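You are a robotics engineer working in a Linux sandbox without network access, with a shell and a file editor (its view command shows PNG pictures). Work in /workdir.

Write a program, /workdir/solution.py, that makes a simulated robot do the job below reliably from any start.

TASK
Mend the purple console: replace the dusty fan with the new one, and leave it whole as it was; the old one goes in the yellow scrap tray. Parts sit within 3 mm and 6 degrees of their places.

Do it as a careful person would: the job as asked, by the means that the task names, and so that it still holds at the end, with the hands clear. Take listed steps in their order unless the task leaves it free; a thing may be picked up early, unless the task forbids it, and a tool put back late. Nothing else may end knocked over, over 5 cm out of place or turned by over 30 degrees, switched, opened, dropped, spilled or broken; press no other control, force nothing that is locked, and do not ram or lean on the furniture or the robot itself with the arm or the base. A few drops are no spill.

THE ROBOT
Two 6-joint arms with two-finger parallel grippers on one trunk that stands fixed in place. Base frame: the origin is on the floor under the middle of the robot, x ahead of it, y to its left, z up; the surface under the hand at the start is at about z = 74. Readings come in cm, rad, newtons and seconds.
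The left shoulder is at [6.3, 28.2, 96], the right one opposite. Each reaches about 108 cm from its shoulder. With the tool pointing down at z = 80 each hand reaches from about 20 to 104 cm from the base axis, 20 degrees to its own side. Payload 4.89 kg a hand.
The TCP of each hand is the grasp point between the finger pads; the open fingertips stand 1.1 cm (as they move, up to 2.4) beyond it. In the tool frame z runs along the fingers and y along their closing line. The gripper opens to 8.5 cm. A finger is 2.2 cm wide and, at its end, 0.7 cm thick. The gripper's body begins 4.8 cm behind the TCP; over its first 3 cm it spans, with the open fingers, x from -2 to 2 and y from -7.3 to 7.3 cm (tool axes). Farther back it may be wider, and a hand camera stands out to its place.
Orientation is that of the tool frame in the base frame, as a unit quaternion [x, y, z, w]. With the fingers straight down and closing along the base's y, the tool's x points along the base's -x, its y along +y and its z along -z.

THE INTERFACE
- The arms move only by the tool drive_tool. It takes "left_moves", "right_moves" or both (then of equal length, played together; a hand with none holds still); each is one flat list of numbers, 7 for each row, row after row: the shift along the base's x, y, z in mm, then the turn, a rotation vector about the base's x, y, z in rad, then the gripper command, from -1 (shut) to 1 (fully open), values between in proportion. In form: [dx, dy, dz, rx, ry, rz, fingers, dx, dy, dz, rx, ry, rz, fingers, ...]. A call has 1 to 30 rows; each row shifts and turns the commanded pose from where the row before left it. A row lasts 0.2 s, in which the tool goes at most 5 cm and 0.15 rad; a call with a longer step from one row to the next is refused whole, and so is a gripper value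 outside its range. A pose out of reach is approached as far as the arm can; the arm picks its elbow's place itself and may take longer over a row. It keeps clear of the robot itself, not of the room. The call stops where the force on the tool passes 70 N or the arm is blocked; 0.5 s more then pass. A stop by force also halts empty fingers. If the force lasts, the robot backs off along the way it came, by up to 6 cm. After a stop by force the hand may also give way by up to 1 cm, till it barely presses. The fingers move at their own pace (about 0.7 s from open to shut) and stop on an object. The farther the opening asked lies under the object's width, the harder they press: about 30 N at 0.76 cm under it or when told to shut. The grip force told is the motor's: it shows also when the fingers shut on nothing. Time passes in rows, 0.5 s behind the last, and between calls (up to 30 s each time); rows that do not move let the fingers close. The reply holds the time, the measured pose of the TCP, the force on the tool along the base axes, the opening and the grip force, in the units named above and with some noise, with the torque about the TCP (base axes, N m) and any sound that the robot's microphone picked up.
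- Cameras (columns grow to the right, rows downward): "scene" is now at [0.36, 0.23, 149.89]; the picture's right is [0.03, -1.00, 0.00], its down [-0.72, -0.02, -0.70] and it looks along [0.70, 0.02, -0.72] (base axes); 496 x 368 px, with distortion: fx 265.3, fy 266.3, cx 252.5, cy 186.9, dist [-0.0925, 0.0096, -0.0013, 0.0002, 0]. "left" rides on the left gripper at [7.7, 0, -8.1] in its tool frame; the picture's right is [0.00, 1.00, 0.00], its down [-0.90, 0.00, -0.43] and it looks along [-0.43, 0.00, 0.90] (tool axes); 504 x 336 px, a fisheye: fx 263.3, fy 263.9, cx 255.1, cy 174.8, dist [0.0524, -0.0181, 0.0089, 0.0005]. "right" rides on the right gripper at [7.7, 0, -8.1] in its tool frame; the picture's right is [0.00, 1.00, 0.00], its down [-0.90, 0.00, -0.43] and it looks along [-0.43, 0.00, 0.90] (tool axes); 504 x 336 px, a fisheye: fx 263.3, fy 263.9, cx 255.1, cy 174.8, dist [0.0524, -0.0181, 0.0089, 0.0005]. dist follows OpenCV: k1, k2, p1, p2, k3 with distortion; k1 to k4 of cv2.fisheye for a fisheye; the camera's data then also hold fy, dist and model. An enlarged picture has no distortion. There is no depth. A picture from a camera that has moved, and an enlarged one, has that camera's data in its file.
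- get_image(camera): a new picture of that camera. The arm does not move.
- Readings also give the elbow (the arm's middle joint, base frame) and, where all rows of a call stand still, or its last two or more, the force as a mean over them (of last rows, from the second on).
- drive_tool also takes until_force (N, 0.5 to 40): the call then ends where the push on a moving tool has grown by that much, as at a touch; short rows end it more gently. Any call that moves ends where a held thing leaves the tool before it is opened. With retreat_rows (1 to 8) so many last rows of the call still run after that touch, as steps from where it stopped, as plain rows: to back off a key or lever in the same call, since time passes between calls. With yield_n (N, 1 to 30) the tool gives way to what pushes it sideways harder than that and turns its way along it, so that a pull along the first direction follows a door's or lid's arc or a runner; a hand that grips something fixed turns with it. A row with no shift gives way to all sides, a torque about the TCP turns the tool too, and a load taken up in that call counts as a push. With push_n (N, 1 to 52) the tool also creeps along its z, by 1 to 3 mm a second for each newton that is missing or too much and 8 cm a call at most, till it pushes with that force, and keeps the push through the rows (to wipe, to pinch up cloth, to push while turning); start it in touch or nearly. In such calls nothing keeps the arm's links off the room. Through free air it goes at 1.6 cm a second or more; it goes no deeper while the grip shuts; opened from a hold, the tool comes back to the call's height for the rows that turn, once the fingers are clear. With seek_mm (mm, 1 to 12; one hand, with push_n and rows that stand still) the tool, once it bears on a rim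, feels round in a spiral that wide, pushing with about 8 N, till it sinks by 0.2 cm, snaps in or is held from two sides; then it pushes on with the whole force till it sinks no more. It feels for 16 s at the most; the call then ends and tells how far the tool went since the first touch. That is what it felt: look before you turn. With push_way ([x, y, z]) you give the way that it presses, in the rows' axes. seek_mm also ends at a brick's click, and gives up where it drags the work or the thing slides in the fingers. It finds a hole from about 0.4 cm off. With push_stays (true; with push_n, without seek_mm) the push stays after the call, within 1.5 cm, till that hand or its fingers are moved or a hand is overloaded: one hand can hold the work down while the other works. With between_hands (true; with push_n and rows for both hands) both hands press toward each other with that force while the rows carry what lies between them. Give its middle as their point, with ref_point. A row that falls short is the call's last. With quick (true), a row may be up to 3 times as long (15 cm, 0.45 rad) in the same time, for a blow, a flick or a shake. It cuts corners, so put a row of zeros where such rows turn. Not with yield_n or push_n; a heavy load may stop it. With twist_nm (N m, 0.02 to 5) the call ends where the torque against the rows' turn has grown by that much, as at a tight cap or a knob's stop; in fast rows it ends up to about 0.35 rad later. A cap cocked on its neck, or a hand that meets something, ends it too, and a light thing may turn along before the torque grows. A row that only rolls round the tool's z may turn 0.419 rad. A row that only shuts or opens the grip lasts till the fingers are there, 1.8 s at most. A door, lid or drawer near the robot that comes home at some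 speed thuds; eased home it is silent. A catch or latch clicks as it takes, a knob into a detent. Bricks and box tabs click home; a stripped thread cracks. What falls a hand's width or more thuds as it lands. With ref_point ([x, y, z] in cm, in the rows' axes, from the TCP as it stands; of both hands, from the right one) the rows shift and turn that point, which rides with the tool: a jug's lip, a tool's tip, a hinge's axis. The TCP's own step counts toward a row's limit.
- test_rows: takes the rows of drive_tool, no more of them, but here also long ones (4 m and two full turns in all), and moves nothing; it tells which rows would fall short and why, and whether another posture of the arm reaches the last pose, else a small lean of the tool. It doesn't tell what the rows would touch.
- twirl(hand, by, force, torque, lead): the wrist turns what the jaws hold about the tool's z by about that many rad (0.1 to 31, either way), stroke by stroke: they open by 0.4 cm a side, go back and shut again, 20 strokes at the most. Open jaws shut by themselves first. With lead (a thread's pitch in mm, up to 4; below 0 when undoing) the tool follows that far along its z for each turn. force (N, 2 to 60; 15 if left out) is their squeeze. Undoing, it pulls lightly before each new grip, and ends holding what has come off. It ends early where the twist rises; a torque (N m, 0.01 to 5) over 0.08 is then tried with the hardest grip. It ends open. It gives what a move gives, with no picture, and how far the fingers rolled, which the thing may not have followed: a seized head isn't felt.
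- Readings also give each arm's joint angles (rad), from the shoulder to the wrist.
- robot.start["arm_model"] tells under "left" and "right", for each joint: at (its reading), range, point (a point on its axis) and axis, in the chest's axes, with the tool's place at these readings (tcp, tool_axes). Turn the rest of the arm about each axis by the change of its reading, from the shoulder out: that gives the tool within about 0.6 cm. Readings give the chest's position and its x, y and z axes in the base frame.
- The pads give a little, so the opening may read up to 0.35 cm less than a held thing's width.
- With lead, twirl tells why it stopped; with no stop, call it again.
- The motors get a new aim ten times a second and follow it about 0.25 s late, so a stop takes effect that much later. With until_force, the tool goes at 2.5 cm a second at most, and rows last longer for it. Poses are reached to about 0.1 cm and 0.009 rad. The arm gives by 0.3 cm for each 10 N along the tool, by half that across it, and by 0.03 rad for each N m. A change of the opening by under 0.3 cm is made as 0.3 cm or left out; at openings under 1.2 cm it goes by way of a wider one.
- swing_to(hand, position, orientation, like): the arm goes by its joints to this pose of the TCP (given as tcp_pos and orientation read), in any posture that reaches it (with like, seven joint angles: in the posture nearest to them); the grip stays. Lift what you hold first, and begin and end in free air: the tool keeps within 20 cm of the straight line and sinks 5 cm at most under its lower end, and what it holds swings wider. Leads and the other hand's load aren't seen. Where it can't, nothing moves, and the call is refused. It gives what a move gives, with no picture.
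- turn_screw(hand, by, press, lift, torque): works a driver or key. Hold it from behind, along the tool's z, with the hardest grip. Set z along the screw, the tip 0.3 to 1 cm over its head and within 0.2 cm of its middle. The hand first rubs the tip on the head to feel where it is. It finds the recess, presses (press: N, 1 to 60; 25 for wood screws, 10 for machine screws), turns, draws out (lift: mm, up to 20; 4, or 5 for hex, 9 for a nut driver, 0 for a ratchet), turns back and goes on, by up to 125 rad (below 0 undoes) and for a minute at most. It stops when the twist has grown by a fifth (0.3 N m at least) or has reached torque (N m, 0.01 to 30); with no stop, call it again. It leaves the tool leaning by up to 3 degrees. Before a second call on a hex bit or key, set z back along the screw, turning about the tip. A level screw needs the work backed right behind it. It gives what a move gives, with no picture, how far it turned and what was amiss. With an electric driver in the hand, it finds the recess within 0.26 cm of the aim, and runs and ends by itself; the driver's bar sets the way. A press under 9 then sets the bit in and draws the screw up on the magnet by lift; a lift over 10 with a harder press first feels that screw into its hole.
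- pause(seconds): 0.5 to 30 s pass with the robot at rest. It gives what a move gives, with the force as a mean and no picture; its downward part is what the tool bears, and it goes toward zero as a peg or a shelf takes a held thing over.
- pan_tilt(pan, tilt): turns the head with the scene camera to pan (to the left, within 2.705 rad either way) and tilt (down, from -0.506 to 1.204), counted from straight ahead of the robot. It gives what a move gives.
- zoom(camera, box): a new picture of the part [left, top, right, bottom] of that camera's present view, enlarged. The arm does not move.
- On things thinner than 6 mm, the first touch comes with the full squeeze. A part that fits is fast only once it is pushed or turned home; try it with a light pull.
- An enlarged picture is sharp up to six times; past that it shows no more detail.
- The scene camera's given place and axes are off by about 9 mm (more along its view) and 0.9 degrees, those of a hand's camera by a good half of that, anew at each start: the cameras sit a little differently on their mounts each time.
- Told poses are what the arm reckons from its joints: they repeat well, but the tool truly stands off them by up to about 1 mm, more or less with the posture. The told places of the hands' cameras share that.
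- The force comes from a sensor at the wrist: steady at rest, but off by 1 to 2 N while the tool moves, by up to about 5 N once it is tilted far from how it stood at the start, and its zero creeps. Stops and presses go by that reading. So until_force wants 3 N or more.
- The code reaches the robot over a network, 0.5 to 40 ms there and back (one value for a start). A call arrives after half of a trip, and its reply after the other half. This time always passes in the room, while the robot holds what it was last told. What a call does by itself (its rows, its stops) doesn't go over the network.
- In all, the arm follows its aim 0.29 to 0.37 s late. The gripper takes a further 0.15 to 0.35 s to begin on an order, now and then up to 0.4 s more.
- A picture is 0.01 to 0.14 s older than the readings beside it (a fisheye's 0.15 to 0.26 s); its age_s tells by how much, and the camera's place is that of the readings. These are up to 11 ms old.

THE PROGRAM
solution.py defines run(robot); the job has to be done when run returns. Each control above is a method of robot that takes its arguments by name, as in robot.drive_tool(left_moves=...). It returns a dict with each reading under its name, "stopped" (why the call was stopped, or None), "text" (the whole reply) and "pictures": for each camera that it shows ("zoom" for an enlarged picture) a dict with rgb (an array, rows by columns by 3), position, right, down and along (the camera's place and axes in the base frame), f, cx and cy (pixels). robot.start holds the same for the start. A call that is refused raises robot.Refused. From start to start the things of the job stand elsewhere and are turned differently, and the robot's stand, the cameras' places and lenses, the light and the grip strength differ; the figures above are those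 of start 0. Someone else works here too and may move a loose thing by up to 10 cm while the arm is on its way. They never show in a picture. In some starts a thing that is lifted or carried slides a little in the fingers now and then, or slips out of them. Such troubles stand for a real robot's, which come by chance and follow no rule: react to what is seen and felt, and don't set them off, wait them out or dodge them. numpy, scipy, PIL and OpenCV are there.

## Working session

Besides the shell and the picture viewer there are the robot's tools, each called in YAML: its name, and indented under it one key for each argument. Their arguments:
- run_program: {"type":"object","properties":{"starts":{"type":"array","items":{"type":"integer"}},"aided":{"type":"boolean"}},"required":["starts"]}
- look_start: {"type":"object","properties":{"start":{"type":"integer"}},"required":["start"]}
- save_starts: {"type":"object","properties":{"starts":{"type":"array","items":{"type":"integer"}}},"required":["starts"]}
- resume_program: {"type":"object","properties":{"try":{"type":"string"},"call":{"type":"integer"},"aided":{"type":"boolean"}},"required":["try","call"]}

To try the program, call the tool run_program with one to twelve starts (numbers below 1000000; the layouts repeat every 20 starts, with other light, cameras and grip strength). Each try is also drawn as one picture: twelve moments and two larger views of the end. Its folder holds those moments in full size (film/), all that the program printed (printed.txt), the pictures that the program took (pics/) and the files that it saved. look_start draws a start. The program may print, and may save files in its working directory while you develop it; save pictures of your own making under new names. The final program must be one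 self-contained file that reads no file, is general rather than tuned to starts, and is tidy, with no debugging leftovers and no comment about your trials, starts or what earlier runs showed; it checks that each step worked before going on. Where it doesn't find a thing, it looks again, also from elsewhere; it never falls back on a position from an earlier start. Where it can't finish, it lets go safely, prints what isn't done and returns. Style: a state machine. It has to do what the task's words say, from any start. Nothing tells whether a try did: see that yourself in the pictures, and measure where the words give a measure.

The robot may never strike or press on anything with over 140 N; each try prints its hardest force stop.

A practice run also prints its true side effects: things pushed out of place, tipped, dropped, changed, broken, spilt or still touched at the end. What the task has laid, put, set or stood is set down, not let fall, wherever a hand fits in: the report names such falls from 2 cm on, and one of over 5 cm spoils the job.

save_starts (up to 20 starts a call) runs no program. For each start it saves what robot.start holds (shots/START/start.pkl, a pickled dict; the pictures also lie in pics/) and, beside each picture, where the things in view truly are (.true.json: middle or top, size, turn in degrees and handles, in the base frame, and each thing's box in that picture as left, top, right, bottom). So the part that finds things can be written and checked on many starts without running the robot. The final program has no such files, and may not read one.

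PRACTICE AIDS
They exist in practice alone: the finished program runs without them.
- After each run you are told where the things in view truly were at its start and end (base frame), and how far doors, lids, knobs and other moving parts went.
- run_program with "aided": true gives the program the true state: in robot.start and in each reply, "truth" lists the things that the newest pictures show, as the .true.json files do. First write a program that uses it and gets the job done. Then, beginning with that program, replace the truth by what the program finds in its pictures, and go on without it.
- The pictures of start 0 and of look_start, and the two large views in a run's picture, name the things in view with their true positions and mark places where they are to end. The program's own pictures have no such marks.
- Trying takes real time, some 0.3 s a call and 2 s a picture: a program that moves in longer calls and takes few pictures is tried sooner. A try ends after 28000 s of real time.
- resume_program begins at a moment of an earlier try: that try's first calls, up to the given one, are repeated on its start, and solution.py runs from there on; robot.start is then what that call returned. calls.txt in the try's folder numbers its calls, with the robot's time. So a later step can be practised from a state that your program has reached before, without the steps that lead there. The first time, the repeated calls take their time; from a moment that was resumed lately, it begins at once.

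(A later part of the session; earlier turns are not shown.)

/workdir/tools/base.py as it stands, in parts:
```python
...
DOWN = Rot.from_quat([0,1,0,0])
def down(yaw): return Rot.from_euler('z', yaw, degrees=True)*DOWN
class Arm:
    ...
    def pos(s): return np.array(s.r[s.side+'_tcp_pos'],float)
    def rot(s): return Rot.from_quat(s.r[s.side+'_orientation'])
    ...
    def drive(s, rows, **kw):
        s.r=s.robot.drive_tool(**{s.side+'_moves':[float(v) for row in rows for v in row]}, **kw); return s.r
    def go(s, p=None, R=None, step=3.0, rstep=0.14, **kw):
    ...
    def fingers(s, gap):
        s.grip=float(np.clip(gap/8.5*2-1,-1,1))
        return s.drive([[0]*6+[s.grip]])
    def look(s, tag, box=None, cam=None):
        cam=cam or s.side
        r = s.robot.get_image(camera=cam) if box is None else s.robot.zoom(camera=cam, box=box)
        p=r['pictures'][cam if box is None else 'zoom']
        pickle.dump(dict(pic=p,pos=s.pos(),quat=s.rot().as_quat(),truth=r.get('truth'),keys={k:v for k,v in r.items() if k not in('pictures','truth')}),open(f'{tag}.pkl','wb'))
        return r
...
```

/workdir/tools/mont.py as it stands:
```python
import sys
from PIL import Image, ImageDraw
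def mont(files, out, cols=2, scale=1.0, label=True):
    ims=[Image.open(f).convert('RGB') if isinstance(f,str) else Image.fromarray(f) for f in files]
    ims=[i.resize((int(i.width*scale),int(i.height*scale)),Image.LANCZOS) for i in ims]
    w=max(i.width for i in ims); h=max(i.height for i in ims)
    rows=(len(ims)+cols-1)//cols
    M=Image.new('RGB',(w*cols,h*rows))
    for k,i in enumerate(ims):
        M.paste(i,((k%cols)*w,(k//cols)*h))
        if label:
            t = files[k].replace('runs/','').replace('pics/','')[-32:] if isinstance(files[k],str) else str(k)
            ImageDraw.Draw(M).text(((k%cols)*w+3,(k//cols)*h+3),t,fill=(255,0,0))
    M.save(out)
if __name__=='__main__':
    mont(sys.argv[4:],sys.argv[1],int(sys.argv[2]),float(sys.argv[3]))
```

View /workdir/view/a.png

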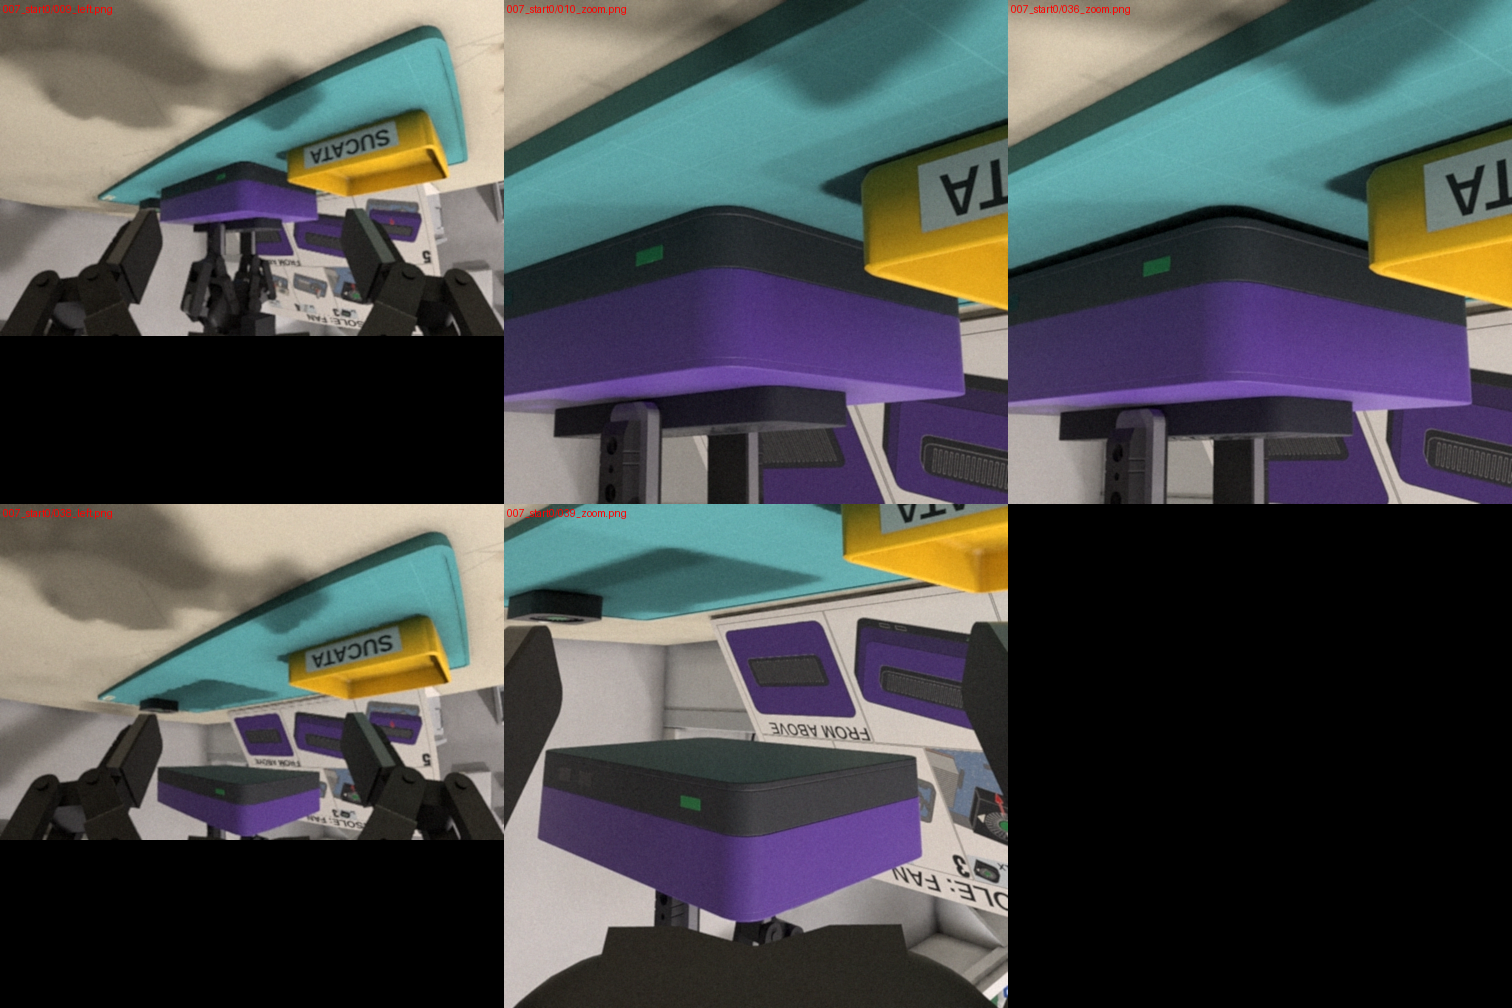

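```bash
cd /workdir; cat >> tools/base.py <<'EOF'
np.set_printoptions(suppress=True,precision=2,linewidth=200)
def tr(r, skip=('scrap','work tray','yellow scrap tray','console leaflet','new fan')):
    print('    '+'; '.join(f"{t['name'].replace('console ','')} {t['centre']} {t['yaw']} {t['tilt']} {t['foot_top_z']}" for t in r.get('truth',[]) if t['name'] not in skip))
def rep(s,tag=''):
    r=s.r; k=s.side
    extra=[l for l in r['text'].split('\n') if not l.startswith(('time','left','right','chest','head','stopped in'))]
    print(tag, r[k+'_tcp_pos'], np.round((s.rot()*DOWN.inv()).as_euler('xyz',degrees=True),1), 'F',r[k+'_ft_force'],'T',r[k+'_wrist_torque'],'gap',r[k+'_finger_gap'],r[k+'_gripper_force'],(r['stopped'] or '')[:60], extra or '')
Arm.rep=rep
EOF
cat tools/base.py > solution.py; cat >> solution.py <<'EOF'
def run(robot):
    A=Arm(robot,'right',-1)
    A.look('a',cam='scene')
    Z=[0]*6+[-1]
    def test(tag):
        A.drive([[0,0,8,0,0,0,-1],Z,Z,Z]); A.rep(tag+' TEST'); tr(A.r)
        A.drive([[0,0,-8,0,0,0,-1],Z])
    # tilt about front edge, about side edge
    for ax,ref in (([0,-1,0],[-6.3,0,-7.05]),([1,0,0],[0,-8.8,-7.05])):
        ax=np.array(ax)*0.02
        for i in range(3):
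            A.drive([[0,0,0,*ax,-1],Z,Z],ref_point=ref); A.rep('tilt')
        for i in range(3):
            A.drive([[0,0,-2,0,0,0,-1],Z,Z]); A.rep('press'); tr(A.r)
        A.drive([[0,0,6,0,0,0,-1]])
        A.drive([[0,0,0,*(-3*ax),-1],Z,Z],ref_point=ref); A.rep('back')
        test('tilt')
    A.drive([[0,0,-5,0,0,0,-1],Z,Z]); A.rep('press')
    for d in ([0,4,0,0,0,0],[0,-8,0,0,0,0],[0,4,0,0,0,0],[4,0,0,0,0,0],[-8,0,0,0,0,0],[4,0,0,0,0,0],[0,0,0,0,0,.06],[0,0,0,0,0,-.12],[0,0,0,0,0,.06]):
        A.drive([d+[-1],Z,Z]); A.rep('slide'); tr(A.r)
    A.drive([[0,0,5,0,0,0,-1],Z,Z])
    test('slide')
EOF
```

```text
(no output)
```

resume_program:
  try: "runs/004_start0"
  call: 4
  aided: true

```text
start 0: the program ran to its end; ended at 51 s after 34 calls; force stops 0; side effects: co cover is still touched; picture: runs/008_start0/film.png
truly, at the start (base frame, cm): new fan middle [67.5, -14.5, 75.6], turned -90.0 degrees; console cover middle [69.5, 3.0, 78.5], turned -90.0 degrees; scrap top [69.5, 21.2, 75.1], turned -90.0 degrees; yellow scrap tray middle [69.5, 21.2, 76.0], turned -90.0 degrees; console case middle [69.5, 3.0, 76.6], turned -90.0 degrees; work tray middle [69.5, 3.0, 74.3], turned -90.0 degrees
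truly, at the end (base frame, cm): new fan middle [67.5, -14.5, 75.6], turned -90.0 degrees; console cover middle [69.6, 3.0, 78.5], turned -90.0 degrees; scrap top [69.5, 21.2, 75.1], turned -90.0 degrees; console case middle [69.6, 3.0, 76.7], turned -90.0 degrees; work tray middle [69.5, 3.0, 74.3], turned -90.0 degrees; yellow scrap tray middle [69.5, 21.2, 76.0], turned -90.0 degrees; console leaflet middle [95.4, 1.8, 87.3], turned -88.0 degrees
 0.1 -3.2 89.7] F [-0.2, 6.0, 0.5] T [-0.32, 0.07, 0.01] gap 4.2 29.3  
    cover [69.6, 2.9, 78.6] -90.0 1 [76.5, 80.7]; case [69.6, 2.9, 76.8] -90.0 1 [74.7, 78.8]
back [69.65, 2.94, 81.8] [ 0.3 -0.5 89.7] F [0.5, -3.3, -3.6] T [0.33, 0.2, 0.07] gap 4.2 29.3  
tilt TEST [69.6, 2.94, 82.28] [ 0.2 -0.1 89.7] F [0.4, 0.1, -8.9] T [0.04, 0.04, 0.0] gap 4.2 29.0  
    cover [69.6, 3.0, 79.0] -90.0 1 [76.9, 81.1]; case [69.6, 2.9, 77.2] -90.0 1 [75.1, 79.3]
press [69.67, 2.91, 81.73] [ 0.2 -0.4 89.7] F [0.6, -2.0, 7.1] T [0.14, 0.15, 0.07] gap 4.2 29.1  
slide [69.67, 2.95, 81.73] [ 0.2  0.  89.7] F [1.1, -11.8, 8.2] T [0.07, 0.19, 0.09] gap 4.2 29.3  
    cover [69.6, 3.0, 78.5] -90.0 0 [76.5, 80.4]; case [69.6, 3.0, 76.6] -90.0 0 [74.7, 78.6]
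slide [69.67, 2.94, 81.72] [ 0.2 -0.1 89.7] F [3.3, 9.0, 6.8] T [-0.11, 0.21, 0.01] gap 4.2 30.0  
    cover [69.6, 3.0, 78.5] -90.0 0 [76.5, 80.4]; case [69.6, 3.0, 76.6] -90.0 0 [74.7, 78.6]
slide [69.67, 2.93, 81.72] [ 0.2 -0.1 89.7] F [1.1, -1.6, 8.2] T [-0.04, 0.17, 0.06] gap 4.2 30.1  
    cover [69.6, 3.0, 78.5] -90.0 0 [76.5, 80.4]; case [69.6, 3.0, 76.6] -90.0 0 [74.7, 78.6]
slide [69.72, 2.95, 81.71] [ 0.6 -0.2 89.7] F [-8.3, -3.8, 9.7] T [-0.06, 0.34, 0.09] gap 4.2 29.9  
    cover [69.7, 3.0, 78.5] -90.0 0 [76.5, 80.4]; case [69.7, 3.0, 76.6] -90.0 0 [74.7, 78.6]
slide [69.55, 2.99, 81.71] [ 0.2 -0.2 89.7] F [9.4, 0.1, 4.7] T [-0.05, 0.23, 0.09] gap 4.2 29.8  
    cover [69.5, 3.0, 78.5] -90.0 0 [76.5, 80.4]; case [69.5, 3.0, 76.7] -90.0 0 [74.7, 78.6]
slide [69.56, 2.99, 81.7] [ 0.2 -0.2 89.7] F [-1.6, -2.5, 6.8] T [0.07, 0.13, 0.02] gap 4.2 30.1  
    cover [69.5, 3.0, 78.5] -90.0 0 [76.5, 80.4]; case [69.5, 3.0, 76.6] -90.0 0 [74.7, 78.6]
slide [69.6, 2.95, 81.69] [ 0.2 -0.3 91.5] F [-1.1, -0.3, 7.3] T [0.1, 0.09, -1.05] gap 4.25 29.6  
    cover [69.6, 3.0, 78.5] -89.0 0 [76.5, 80.4]; case [69.6, 3.0, 76.6] -89.0 0 [74.7, 78.6]
slide [69.64, 3.03, 81.65] [-0.1 -0.2 87.9] F [-1.6, -0.3, 8.0] T [0.02, -0.07, 1.05] gap 4.25 29.3  
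    cover [69.6, 3.0, 78.5] -91.0 0 [76.5, 80.4]; case [69.6, 3.0, 76.6] -91.0 0 [74.7, 78.6]
slide [69.63, 3.01, 81.64] [-0.2 -0.3 88.8] F [1.4, 1.0, 6.0] T [0.02, 0.05, -0.62] gap 4.2 29.8  
    cover [69.6, 3.0, 78.5] -91.0 0 [76.5, 80.4]; case [69.6, 3.0, 76.6] -91.0 0 [74.7, 78.6]
slide TEST [69.55, 2.97, 82.54] [ 0.   0.  89.9] F [0.1, 0.1, -9.1] T [0.04, 0.02, 0.01] gap 4.2 29.4  
    cover [69.5, 3.0, 79.3] -90.0 0 [77.3, 81.3]; case [69.5, 3.0, 77.5] -90.0 0 [75.5, 79.5]
```

```bash
cd /workdir; cat $(ls -d runs/* | tail -1)/printed.txt
```

```text
tilt [69.49, 2.99, 81.8] [-0.3 -0.  89.7] F [1.4, 0.8, -1.2] T [-0.05, 0.33, 0.02] gap 4.2 29.3  
tilt [69.29, 3.01, 81.96] [-1.8 -0.  89.7] F [0.9, 0.5, -3.1] T [0.0, 0.34, -0.02] gap 4.2 29.5  
tilt [69.17, 2.98, 82.06] [-2.8 -0.  89.7] F [1.0, 0.3, -2.6] T [0.02, 0.38, -0.03] gap 4.2 29.9  
press [69.2, 2.97, 82.04] [-2.5  0.1 89.7] F [2.8, 0.7, 1.4] T [0.0, 0.49, 0.0] gap 4.2 29.6  
    cover [69.3, 3.0, 78.7] -90.0 3 [76.5, 81.0]; case [69.4, 3.0, 76.9] -90.0 3 [74.7, 79.1]
press [69.22, 2.97, 82.01] [-2.3 -0.1 89.7] F [2.9, 0.8, 3.6] T [-0.03, 0.64, -0.01] gap 4.2 29.4  
    cover [69.3, 3.0, 78.7] -90.0 2 [76.5, 80.9]; case [69.4, 3.0, 76.9] -90.0 2 [74.7, 79.1]
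press [69.3, 2.98, 81.9] [-2.3 -0.1 89.7] F [4.5, 0.7, 5.6] T [-0.03, 0.61, 0.03] gap 4.2 30.0  
    cover [69.4, 3.0, 78.6] -90.0 1 [76.5, 80.7]; case [69.4, 3.0, 76.8] -90.0 1 [74.7, 78.9]
back [69.46, 2.94, 81.75] [-0.3 -0.  89.6] F [-1.7, -1.0, -3.8] T [-0.07, -0.13, -0.08] gap 4.2 30.2  
tilt TEST [69.55, 2.93, 82.27] [ 0.1 -0.1 89.7] F [0.4, 0.4, -8.9] T [-0.01, 0.05, -0.01] gap 4.2 29.3  
    cover [69.5, 3.0, 79.0] -90.0 1 [77.0, 81.0]; case [69.5, 3.0, 77.2] -90.0 1 [75.1, 79.2]
tilt [69.56, 2.88, 81.82] [-0.3 -0.6 89.7] F [-0.5, 2.1, -3.5] T [-0.24, -0.2, 0.07] gap 4.2 29.8  
tilt [69.59, 2.77, 81.98] [-0.2 -1.6 89.7] F [-0.6, 1.6, -3.6] T [-0.3, -0.14, 0.0] gap 4.2 29.8  
tilt [69.58, 2.53, 82.2] [ 0.  -3.2 89.8] F [-0.6, 2.3, -3.2] T [-0.31, -0.12, 0.02] gap 4.2 29.1  
press [69.56, 2.6, 82.07] [-0.1 -3.  89.7] F [-1.1, 2.9, -1.9] T [-0.38, -0.16, 0.02] gap 4.2 29.6  
    cover [69.6, 2.8, 78.8] -90.0 2 [76.5, 81.1]; case [69.6, 2.9, 77.0] -90.0 2 [74.7, 79.3]
press [69.58, 2.65, 82.03] [-0.1 -3.  89.7] F [-1.0, 4.2, -0.3] T [-0.4, -0.07, 0.02] gap 4.2 30.1  
    cover [69.6, 2.8, 78.7] -90.0 2 [76.5, 81.0]; case [69.6, 2.9, 76.9] -90.0 2 [74.7, 79.2]
press [69.58, 2.71, 81.83] [ 0.1 -3.2 89.7] F [-0.2, 6.0, 0.5] T [-0.32, 0.07, 0.01] gap 4.2 29.3  
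    cover [69.6, 2.9, 78.6] -90.0 1 [76.5, 80.7]; case [69.6, 2.9, 76.8] -90.0 1 [74.7, 78.8]
back [69.65, 2.94, 81.8] [ 0.3 -0.5 89.7] F [0.5, -3.3, -3.6] T [0.33, 0.2, 0.07] gap 4.2 29.3  
tilt TEST [69.6, 2.94, 82.28] [ 0.2 -0.1 89.7] F [0.4, 0.1, -8.9] T [0.04, 0.04, 0.0] gap 4.2 29.0  
    cover [69.6, 3.0, 79.0] -90.0 1 [76.9, 81.1]; case [69.6, 2.9, 77.2] -90.0 1 [75.1, 79.3]
press [69.67, 2.91, 81.73] [ 0.2 -0.4 89.7] F [0.6, -2.0, 7.1] T [0.14, 0.15, 0.07] gap 4.2 29.1  
slide [69.67, 2.95, 81.73] [ 0.2  0.  89.7] F [1.1, -11.8, 8.2] T [0.07, 0.19, 0.09] gap 4.2 29.3  
    cover [69.6, 3.0, 78.5] -90.0 0 [76.5, 80.4]; case [69.6, 3.0, 76.6] -90.0 0 [74.7, 78.6]
slide [69.67, 2.94, 81.72] [ 0.2 -0.1 89.7] F [3.3, 9.0, 6.8] T [-0.11, 0.21, 0.01] gap 4.2 30.0  
    cover [69.6, 3.0, 78.5] -90.0 0 [76.5, 80.4]; case [69.6, 3.0, 76.6] -90.0 0 [74.7, 78.6]
slide [69.67, 2.93, 81.72] [ 0.2 -0.1 89.7] F [1.1, -1.6, 8.2] T [-0.04, 0.17, 0.06] gap 4.2 30.1  
    cover [69.6, 3.0, 78.5] -90.0 0 [76.5, 80.4]; case [69.6, 3.0, 76.6] -90.0 0 [74.7, 78.6]
slide [69.72, 2.95, 81.71] [ 0.6 -0.2 89.7] F [-8.3, -3.8, 9.7] T [-0.06, 0.34, 0.09] gap 4.2 29.9  
    cover [69.7, 3.0, 78.5] -90.0 0 [76.5, 80.4]; case [69.7, 3.0, 76.6] -90.0 0 [74.7, 78.6]
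slide [69.55, 2.99, 81.71] [ 0.2 -0.2 89.7] F [9.4, 0.1, 4.7] T [-0.05, 0.23, 0.09] gap 4.2 29.8  
    cover [69.5, 3.0, 78.5] -90.0 0 [76.5, 80.4]; case [69.5, 3.0, 76.7] -90.0 0 [74.7, 78.6]
slide [69.56, 2.99, 81.7] [ 0.2 -0.2 89.7] F [-1.6, -2.5, 6.8] T [0.07, 0.13, 0.02] gap 4.2 30.1  
    cover [69.5, 3.0, 78.5] -90.0 0 [76.5, 80.4]; case [69.5, 3.0, 76.6] -90.0 0 [74.7, 78.6]
slide [69.6, 2.95, 81.69] [ 0.2 -0.3 91.5] F [-1.1, -0.3, 7.3] T [0.1, 0.09, -1.05] gap 4.25 29.6  
    cover [69.6, 3.0, 78.5] -89.0 0 [76.5, 80.4]; case [69.6, 3.0, 76.6] -89.0 0 [74.7, 78.6]
slide [69.64, 3.03, 81.65] [-0.1 -0.2 87.9] F [-1.6, -0.3, 8.0] T [0.02, -0.07, 1.05] gap 4.25 29.3  
    cover [69.6, 3.0, 78.5] -91.0 0 [76.5, 80.4]; case [69.6, 3.0, 76.6] -91.0 0 [74.7, 78.6]
slide [69.63, 3.01, 81.64] [-0.2 -0.3 88.8] F [1.4, 1.0, 6.0] T [0.02, 0.05, -0.62] gap 4.2 29.8  
    cover [69.6, 3.0, 78.5] -91.0 0 [76.5, 80.4]; case [69.6, 3.0, 76.6] -91.0 0 [74.7, 78.6]
slide TEST [69.55, 2.97, 82.54] [ 0.   0.  89.9] F [0.1, 0.1, -9.1] T [0.04, 0.02, 0.01] gap 4.2 29.4  
    cover [69.5, 3.0, 79.3] -90.0 0 [77.3, 81.3]; case [69.5, 3.0, 77.5] -90.0 0 [75.5, 79.5]
```

```bash
cd /workdir; cat tools/base.py > solution.py; cat >> solution.py <<'EOF'
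def run(robot):
    A=Arm(robot,'right',-1); B=Arm(robot,'left',1)
    Z=[0]*6+[-1]
    B.go([52,22,92],down(0))
    B.fingers(5)
    R=Rot.from_euler('y',-30,degrees=True)*down(0)
    z=R.apply([0,0,1]); x=R.apply([1,0,0])
    tip=np.array([63.2-2,3,75.9])
    # the leading corner of the finger is at -x side of the tool
    p=tip-z*2.1+x*0.9
    print(p, robot.test_rows(left_moves=[*((p+[-3,0,4]-B.pos())*10),*(R*B.rot().inv()).as_rotvec(),0])['text'])
    B.go(p+[-5,0,8],R); B.rep('B')
    B.go(p,R,step=1,until_force=5); B.rep('B')
    B.look('a'); B.look('s',[200,130,310,230],cam='scene')
    B.go(p+[3,0,0],R,step=0.2,until_force=4); B.rep('B touch')
    B.look('b',[130,120,380,336])
    A.r=B.r; A.rep('A')
EOF
```

```text
(no output)
```

resume_program:
  try: "runs/004_start0"
  call: 4
  aided: true

```text
start 0: the program ran to its end; ended at 22 s after 9 calls; force stops 0; side effects: co cover is still touched; picture: runs/009_start0/film.png
truly, at the start (base frame, cm): new fan middle [67.5, -14.5, 75.6], turned -90.0 degrees; console cover middle [69.5, 3.0, 78.5], turned -90.0 degrees; scrap top [69.5, 21.2, 75.1], turned -90.0 degrees; yellow scrap tray middle [69.5, 21.2, 76.0], turned -90.0 degrees; console case middle [69.5, 3.0, 76.6], turned -90.0 degrees; work tray middle [69.5, 3.0, 74.3], turned -90.0 degrees
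truly, at the end (base frame, cm): new fan middle [67.5, -14.5, 75.6], turned -90.0 degrees; console cover middle [69.5, 3.0, 78.5], turned -90.0 degrees; scrap top [69.5, 21.2, 75.1], turned -90.0 degrees; console case middle [69.5, 3.0, 76.6], turned -90.0 degrees; work tray middle [69.5, 3.0, 74.3], turned -90.0 degrees; yellow scrap tray middle [69.5, 21.2, 76.0], turned -90.0 degrees; console leaflet middle [95.4, 1.8, 87.3], turned -88.0 degrees
[59.37  3.   77.27] every row is in reach
B [54.25, 2.96, 85.27] [ -0.1 -30.    0.4] F [-0.4, 0.9, 0.9] T [-0.11, 0.0, -0.03] gap 5.05 0.0  
B [59.41, 2.98, 77.28] [ -0.1 -30.   -0.2] F [-0.6, 0.8, 1.2] T [-0.11, -0.01, -0.04] gap 5.05 0.1  
B touch [61.26, 3.05, 77.26] [ -0.1 -30.   -0.1] F [-0.6, 1.0, 1.0] T [-0.12, -0.01, -0.05] gap 5.05 0.1 stopped in row 12 (left hand): the force on the tool changed 
A [69.58, 2.99, 81.76] [ 0.2  0.  89.6] F [1.5, 0.1, 0.4] T [0.07, 0.0, -0.07] gap 4.2 29.8 stopped in row 12 (left hand): the force on the tool changed
```

```bash
cd /workdir; d=$(ls -d runs/* | tail -1); cat $d/calls.txt;  python3 tools/mont.py view/a.png 3 1.0 $(ls $d/pics/*.png | grep -v /000)
```

```text
1 3.1 s drive_tool
2 4.6 s drive_tool
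3 6.3 s drive_tool
4 8.5 s drive_tool
5 10.6 s drive_tool
6 12.1 s drive_tool
7 12.1 s test_rows
8 14.2 s drive_tool
9 18.8 s drive_tool
10 18.8 s get_image
11 18.9 s zoom
12 21.7 s drive_tool
13 21.8 s zoom
```

View /workdir/view/a.png

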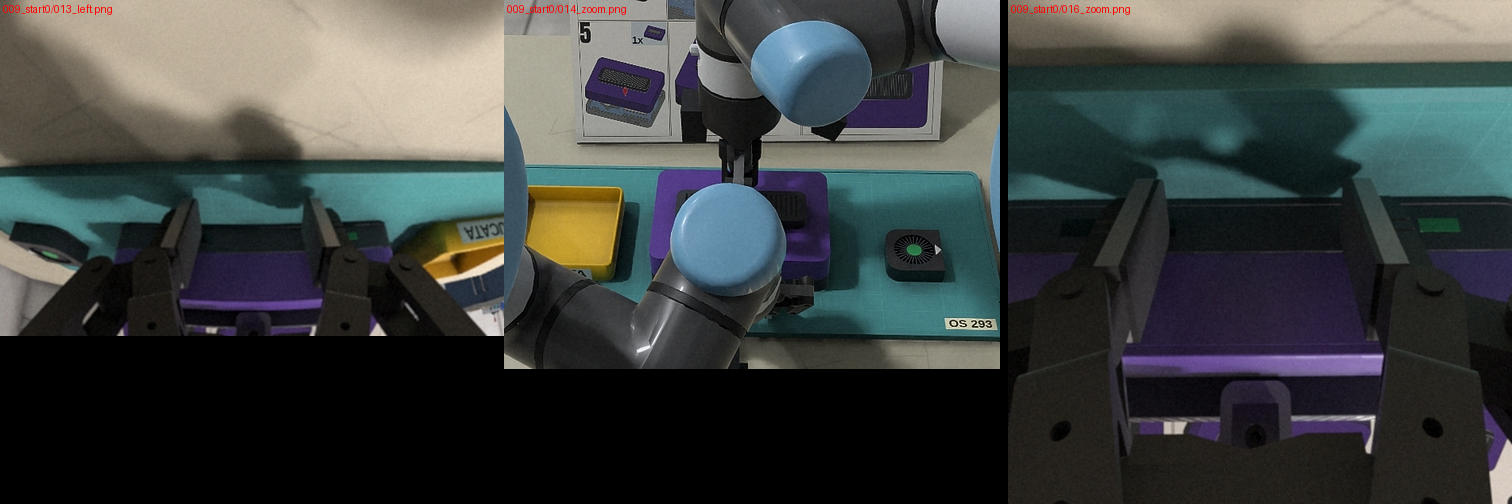

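```bash
cd /workdir; cat tools/base.py > solution.py; cat >> solution.py <<'EOF'
def run(robot):
    A=Arm(robot,'right',-1); B=Arm(robot,'left',5/8.5*2-1)
    B.r=A.r=robot.pause(seconds=0.5)
    Z=[0]*6+[-1]; ZB=[0]*6+[B.grip]
    B.look('a')
    for i in range(3):
        B.drive([[2,0,0,0,0,0,B.grip],ZB,ZB]); B.rep('B'); A.r=B.r; A.rep('   A'); tr(B.r)
    for i in range(14):
        A.drive([[0,0,1.2,0,0,0,-1],Z,Z]); A.rep('A'); B.r=A.r; B.rep('   B'); tr(A.r)
        if i>4 and A.r['right_ft_force'][2]>-4: break
    B.look('b',[130,120,380,336])
EOF
```

```text
(no output)
```

resume_program:
  try: "runs/009_start0"
  call: 12
  aided: true

```text
start 0: the program ran to its end; ended at 35 s after 12 calls; force stops 0; side effects: co case is still touched; co cover is still touched; picture: runs/010_start0/film.png
truly, at the start (base frame, cm): new fan middle [67.5, -14.5, 75.6], turned -90.0 degrees; console cover middle [69.5, 3.0, 78.5], turned -90.0 degrees; scrap top [69.5, 21.2, 75.1], turned -90.0 degrees; yellow scrap tray middle [69.5, 21.2, 76.0], turned -90.0 degrees; console case middle [69.5, 3.0, 76.6], turned -90.0 degrees; work tray middle [69.5, 3.0, 74.3], turned -90.0 degrees
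truly, at the end (base frame, cm): new fan middle [67.5, -14.5, 75.6], turned -90.0 degrees; console cover middle [69.5, 3.0, 79.2], turned -90.0 degrees; dusty fan middle [69.9, 6.5, 76.2], turned -90.0 degrees; scrap top [69.5, 21.2, 75.1], turned -90.0 degrees; console case middle [69.9, 2.9, 76.6], turned -90.0 degrees; work tray middle [69.5, 3.0, 74.3], turned -90.0 degrees; yellow scrap tray middle [69.5, 21.2, 76.0], turned -90.0 degrees; console leaflet middle [95.4, 1.8, 87.3], turned -88.0 degrees
 [-0.03, 0.0, -0.06] gap 4.2 29.5  
    cover [69.5, 3.0, 78.5] -90.0 0 [76.5, 80.4]; case [69.5, 3.0, 76.6] -90.0 0 [74.7, 78.6]
B [61.3, 3.01, 77.28] [  0.  -29.7  -0.1] F [-8.9, 1.4, 2.5] T [-0.11, 0.12, 0.0] gap 5.05 0.3  
   A [69.57, 2.99, 81.76] [ 0.2  0.  89.7] F [3.0, 0.1, 0.5] T [-0.03, 0.0, -0.05] gap 4.2 29.3  
    cover [69.6, 3.0, 78.5] -90.0 0 [76.5, 80.4]; case [69.6, 3.0, 76.6] -90.0 0 [74.7, 78.6]
B [61.41, 2.98, 77.29] [ -0.  -29.5  -0.3] F [-12.9, 1.4, 3.0] T [-0.15, 0.15, -0.02] gap 5.08 1.6  
   A [69.66, 2.98, 81.76] [ 0.2  0.  89.5] F [6.6, 0.4, 0.2] T [-0.02, 0.05, -0.07] gap 4.2 29.6  
    cover [69.7, 3.0, 78.5] -90.0 0 [76.5, 80.4]; case [69.7, 3.0, 76.6] -90.0 0 [74.7, 78.6]
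A [69.66, 2.97, 81.77] [-0.2 -0.  89.5] F [8.3, 1.5, 0.4] T [-0.07, -0.06, -0.12] gap 4.2 29.9  
   B [61.42, 2.98, 77.29] [ -0.  -29.5  -0.3] F [-12.7, 1.4, 3.1] T [-0.13, 0.14, -0.05] gap 5.08 1.1  
    cover [69.7, 3.0, 78.5] -90.0 0 [76.5, 80.4]; case [69.7, 3.0, 76.7] -90.0 0 [74.7, 78.6]
A [69.66, 2.95, 81.79] [-0.3 -0.  89.4] F [8.3, 1.7, -1.8] T [-0.08, -0.15, -0.14] gap 4.2 29.9  
   B [61.44, 2.98, 77.29] [ -0.  -29.5  -0.3] F [-12.2, 1.1, 2.8] T [-0.09, 0.11, -0.07] gap 5.08 0.9  
    cover [69.7, 2.9, 78.5] -90.0 0 [76.5, 80.5]; case [69.7, 2.9, 76.7] -90.0 0 [74.7, 78.7]
A [69.71, 2.95, 81.83] [-0.5 -0.  89.6] F [8.6, -0.3, -3.1] T [0.0, -0.29, -0.05] gap 4.2 29.5  
   B [61.49, 2.97, 77.28] [ -0.1 -29.5  -0.2] F [-11.2, 1.5, 3.0] T [-0.18, 0.1, -0.07] gap 5.05 0.6  
    cover [69.7, 3.0, 78.5] -90.0 1 [76.5, 80.5]; case [69.7, 3.0, 76.7] -90.0 1 [74.7, 78.7]
A [69.51, 2.96, 82.25] [ 0.2  0.  89.7] F [0.2, -0.4, 0.5] T [0.07, 0.0, 0.0] gap 4.2 29.2  ['heard: pop']
   B [61.62, 2.99, 77.33] [ -0.  -29.8  -0.3] F [-6.5, 0.9, 3.0] T [-0.15, 0.1, -0.12] gap 5.05 0.4  ['heard: pop']
    cover [69.5, 3.0, 78.9] -90.0 0 [77.0, 80.9]; case [69.9, 2.9, 76.6] -90.0 0 [74.7, 78.6]
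A [69.49, 2.97, 82.33] [ 0.2  0.  89.7] F [0.2, 0.0, -0.8] T [0.01, 0.03, -0.01] gap 4.2 29.7  
   B [61.64, 2.99, 77.33] [ -0.  -29.8  -0.3] F [-5.3, 0.2, 2.0] T [-0.09, 0.06, -0.09] gap 5.05 0.2  
    cover [69.5, 3.0, 79.0] -90.0 0 [77.1, 81.0]; case [69.9, 2.9, 76.6] -90.0 0 [74.7, 78.6]
A [69.47, 2.96, 82.47] [ 0.2  0.  89.7] F [0.4, 0.0, -0.9] T [-0.01, 0.07, 0.0] gap 4.2 29.9  
   B [61.65, 2.99, 77.33] [ -0.  -29.8  -0.3] F [-5.4, 0.8, 2.5] T [-0.16, 0.05, -0.13] gap 5.05 0.5  
    cover [69.5, 3.0, 79.2] -90.0 0 [77.2, 81.1]; case [69.9, 2.9, 76.6] -90.0 0 [74.7, 78.6]
```

```bash
cd /workdir; d=$(ls -d runs/* | tail -1); head -40 $d/printed.txt
```

```text
B [61.29, 3.01, 77.27] [  0.  -29.8  -0.1] F [-4.9, 0.5, 1.9] T [-0.05, 0.07, 0.02] gap 5.05 0.6  
   A [69.56, 2.99, 81.76] [ 0.2  0.  89.7] F [2.3, 0.1, 0.4] T [-0.03, 0.0, -0.06] gap 4.2 29.5  
    cover [69.5, 3.0, 78.5] -90.0 0 [76.5, 80.4]; case [69.5, 3.0, 76.6] -90.0 0 [74.7, 78.6]
B [61.3, 3.01, 77.28] [  0.  -29.7  -0.1] F [-8.9, 1.4, 2.5] T [-0.11, 0.12, 0.0] gap 5.05 0.3  
   A [69.57, 2.99, 81.76] [ 0.2  0.  89.7] F [3.0, 0.1, 0.5] T [-0.03, 0.0, -0.05] gap 4.2 29.3  
    cover [69.6, 3.0, 78.5] -90.0 0 [76.5, 80.4]; case [69.6, 3.0, 76.6] -90.0 0 [74.7, 78.6]
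B [61.41, 2.98, 77.29] [ -0.  -29.5  -0.3] F [-12.9, 1.4, 3.0] T [-0.15, 0.15, -0.02] gap 5.08 1.6  
   A [69.66, 2.98, 81.76] [ 0.2  0.  89.5] F [6.6, 0.4, 0.2] T [-0.02, 0.05, -0.07] gap 4.2 29.6  
    cover [69.7, 3.0, 78.5] -90.0 0 [76.5, 80.4]; case [69.7, 3.0, 76.6] -90.0 0 [74.7, 78.6]
A [69.66, 2.97, 81.77] [-0.2 -0.  89.5] F [8.3, 1.5, 0.4] T [-0.07, -0.06, -0.12] gap 4.2 29.9  
   B [61.42, 2.98, 77.29] [ -0.  -29.5  -0.3] F [-12.7, 1.4, 3.1] T [-0.13, 0.14, -0.05] gap 5.08 1.1  
    cover [69.7, 3.0, 78.5] -90.0 0 [76.5, 80.4]; case [69.7, 3.0, 76.7] -90.0 0 [74.7, 78.6]
A [69.66, 2.95, 81.79] [-0.3 -0.  89.4] F [8.3, 1.7, -1.8] T [-0.08, -0.15, -0.14] gap 4.2 29.9  
   B [61.44, 2.98, 77.29] [ -0.  -29.5  -0.3] F [-12.2, 1.1, 2.8] T [-0.09, 0.11, -0.07] gap 5.08 0.9  
    cover [69.7, 2.9, 78.5] -90.0 0 [76.5, 80.5]; case [69.7, 2.9, 76.7] -90.0 0 [74.7, 78.7]
A [69.71, 2.95, 81.83] [-0.5 -0.  89.6] F [8.6, -0.3, -3.1] T [0.0, -0.29, -0.05] gap 4.2 29.5  
   B [61.49, 2.97, 77.28] [ -0.1 -29.5  -0.2] F [-11.2, 1.5, 3.0] T [-0.18, 0.1, -0.07] gap 5.05 0.6  
    cover [69.7, 3.0, 78.5] -90.0 1 [76.5, 80.5]; case [69.7, 3.0, 76.7] -90.0 1 [74.7, 78.7]
A [69.51, 2.96, 82.25] [ 0.2  0.  89.7] F [0.2, -0.4, 0.5] T [0.07, 0.0, 0.0] gap 4.2 29.2  ['heard: pop']
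   B [61.62, 2.99, 77.33] [ -0.  -29.8  -0.3] F [-6.5, 0.9, 3.0] T [-0.15, 0.1, -0.12] gap 5.05 0.4  ['heard: pop']
    cover [69.5, 3.0, 78.9] -90.0 0 [77.0, 80.9]; case [69.9, 2.9, 76.6] -90.0 0 [74.7, 78.6]
A [69.49, 2.97, 82.33] [ 0.2  0.  89.7] F [0.2, 0.0, -0.8] T [0.01, 0.03, -0.01] gap 4.2 29.7  
   B [61.64, 2.99, 77.33] [ -0.  -29.8  -0.3] F [-5.3, 0.2, 2.0] T [-0.09, 0.06, -0.09] gap 5.05 0.2  
    cover [69.5, 3.0, 79.0] -90.0 0 [77.1, 81.0]; case [69.9, 2.9, 76.6] -90.0 0 [74.7, 78.6]
A [69.47, 2.96, 82.47] [ 0.2  0.  89.7] F [0.4, 0.0, -0.9] T [-0.01, 0.07, 0.0] gap 4.2 29.9  
   B [61.65, 2.99, 77.33] [ -0.  -29.8  -0.3] F [-5.4, 0.8, 2.5] T [-0.16, 0.05, -0.13] gap 5.05 0.5  
    cover [69.5, 3.0, 79.2] -90.0 0 [77.2, 81.1]; case [69.9, 2.9, 76.6] -90.0 0 [74.7, 78.6]
```

```bash
cd /workdir; cat tools/base.py > solution.py; cat >> solution.py <<'EOF'
def full(r):
    for t in r.get('truth',[]):
        if t['name'] not in ('scrap','work tray','yellow scrap tray','console leaflet','new fan'): print('   ',t)
def run(robot):
    A=Arm(robot,'right',-1); B=Arm(robot,'left',5/8.5*2-1)
    B.r=A.r=robot.pause(seconds=0.5)
    B.go(B.pos()+[-3,0,2])
    A.r=B.r
    A.go([69.5,3,92],down(90),step=1); A.rep('lift')
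    B.r=A.r
    B.look('under'); B.look('under2',[100,100,400,336])
    B.go([50,25,95],down(0))
    A.r=B.r
    A.go([46,-10,90],down(90),step=2); A.rep('over')
    A.go([46,-10,80.3],down(90),step=2); A.rep('over')
    A.go([46,-10,78],down(90),step=0.2,until_force=4); A.rep('set')
    A.fingers(6); A.rep('open')
    A.go([46,-10,90],down(90),step=2); 
    full(A.look('h2'))
    A.fingers(8.5)
    A.go([69.5,3,90],down(90),step=3); 
    A.look('p0')
    A.go([69.5,3,90],down(0),step=3); 
    full(A.look('p1'))
    A.look('p1z',[130,40,380,230])
    A.go([73,3,86],down(0),step=3); 
    A.look('p2z',[100,20,410,250])
    A.look('s0',[220,165,285,215],cam='scene')
EOF
tail -3 runs/010_start0/calls.txt
```

```text
22 33.3 s drive_tool
23 34.6 s drive_tool
24 34.6 s zoom
```

resume_program:
  try: "runs/010_start0"
  call: 23
  aided: true

```text
start 0: the program ran to its end; ended at 61 s after 21 calls; force stops 0; side effects: none; picture: runs/011_start0/film.png
truly, at the start (base frame, cm): new fan middle [67.5, -14.5, 75.6], turned -90.0 degrees; console cover middle [69.5, 3.0, 78.5], turned -90.0 degrees; scrap top [69.5, 21.2, 75.1], turned -90.0 degrees; yellow scrap tray middle [69.5, 21.2, 76.0], turned -90.0 degrees; console case middle [69.5, 3.0, 76.6], turned -90.0 degrees; work tray middle [69.5, 3.0, 74.3], turned -90.0 degrees
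truly, at the end (base frame, cm): new fan middle [67.5, -14.5, 75.6], turned -90.0 degrees; air duct middle [69.9, 2.9, 78.4], turned -90.0 degrees; fan bracket middle [70.0, 6.5, 77.5], turned -90.0 degrees; console cover middle [45.9, -10.0, 75.9], turned -90.0 degrees; dusty fan middle [69.9, 6.5, 76.2], turned -90.0 degrees; scrap top [69.5, 21.2, 75.1], turned -90.0 degrees; console case middle [69.9, 2.9, 76.6], turned -90.0 degrees; work tray middle [69.5, 3.0, 74.3], turned -90.0 degrees; yellow scrap tray middle [69.5, 21.2, 76.0], turned -90.0 degrees; console leaflet middle [95.4, 1.8, 87.3], turned -88.0 degrees
lift [69.52, 2.94, 91.95] [ 0.2 -0.  90.2] F [0.4, 0.0, -1.3] T [-0.01, 0.07, -0.01] gap 4.2 29.8  
over [46.05, -10.02, 90.03] [-0.1 -0.1 89.7] F [0.6, 0.4, -0.9] T [-0.06, 0.09, 0.01] gap 4.2 29.9  
over [45.96, -10.05, 80.3] [-0.2  0.  90. ] F [0.1, 0.0, -0.6] T [0.01, 0.02, 0.03] gap 4.2 29.0  
set [45.94, -10.04, 79.24] [ 0.   0.  90.1] F [-0.1, -0.4, 1.3] T [0.13, 0.25, 0.09] gap 4.2 29.6 stopped in row 8 (right hand): the force on the tool changed 
open [45.94, -10.04, 79.24] [ 0.  0. 90.] F [0.3, 0.1, 0.0] T [-0.02, 0.06, 0.01] gap 6.05 0.0  
    {'name': 'air duct', 'centre': [69.9, 2.9, 78.4], 'size': [16.0, 5.8, 0.9], 'yaw': -90.0, 'tilt': 0, 'foot_top_z': [77.9, 78.8]}
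    {'name': 'fan bracket', 'centre': [70.0, 6.5, 77.5], 'size': [1.6, 8.8, 0.7], 'yaw': -90.0, 'tilt': 0, 'foot_top_z': [77.1, 77.8]}
    {'name': 'console cover', 'centre': [45.9, -10.0, 75.9], 'size': [17.6, 12.6, 3.9], 'yaw': -90.0, 'tilt': 0, 'foot_top_z': [74.0, 77.9]}
    {'name': 'dusty fan', 'centre': [69.9, 6.5, 76.2], 'size': [5.6, 5.6, 1.8], 'yaw': -90.0, 'tilt': 0, 'foot_top_z': [75.3, 77.1]}
    {'name': 'console case', 'centre': [69.9, 2.9, 76.6], 'size': [17.6, 12.6, 3.9], 'yaw': -90.0, 'tilt': 0, 'foot_top_z': [74.7, 78.6]}
    {'name': 'air duct', 'centre': [69.9, 2.9, 78.4], 'size': [16.0, 5.8, 0.9], 'yaw': -90.0, 'tilt': 0, 'foot_top_z': [77.9, 78.8]}
    {'name': 'fan bracket', 'centre': [70.0, 6.5, 77.5], 'size': [1.6, 8.8, 0.7], 'yaw': -90.0, 'tilt': 0, 'foot_top_z': [77.1, 77.8]}
    {'name': 'console cover', 'centre': [45.9, -10.0, 75.9], 'size': [17.6, 12.6, 3.9], 'yaw': -90.0, 'tilt': 0, 'foot_top_z': [74.0, 77.9]}
    {'name': 'dusty fan', 'centre': [69.9, 6.5, 76.2], 'size': [5.6, 5.6, 1.8], 'yaw': -90.0, 'tilt': 0, 'foot_top_z': [75.3, 77.1]}
    {'name': 'console case', 'centre': [69.9, 2.9, 76.6], 'size': [17.6, 12.6, 3.9], 'yaw': -90.0, 'tilt': 0, 'foot_top_z': [74.7, 78.6]}
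```

```bash
cd /workdir; d=$(ls -d runs/* | tail -1); head -5 $d/printed.txt; tail -3 $d/calls.txt; python3 tools/mont.py view/a.png 3 1.2 $(ls $d/pics/*.png | tail -7 | sed 2d)
```

```text
lift [69.52, 2.94, 91.95] [ 0.2 -0.  90.2] F [0.4, 0.0, -1.3] T [-0.01, 0.07, -0.01] gap 4.2 29.8  
over [46.05, -10.02, 90.03] [-0.1 -0.1 89.7] F [0.6, 0.4, -0.9] T [-0.06, 0.09, 0.01] gap 4.2 29.9  
over [45.96, -10.05, 80.3] [-0.2  0.  90. ] F [0.1, 0.0, -0.6] T [0.01, 0.02, 0.03] gap 4.2 29.0  
set [45.94, -10.04, 79.24] [ 0.   0.  90.1] F [-0.1, -0.4, 1.3] T [0.13, 0.25, 0.09] gap 4.2 29.6 stopped in row 8 (right hand): the force on the tool changed 
open [45.94, -10.04, 79.24] [ 0.  0. 90.] F [0.3, 0.1, 0.0] T [-0.02, 0.06, 0.01] gap 6.05 0.0  
42 61.1 s drive_tool
43 61.2 s zoom
44 61.2 s zoom
```

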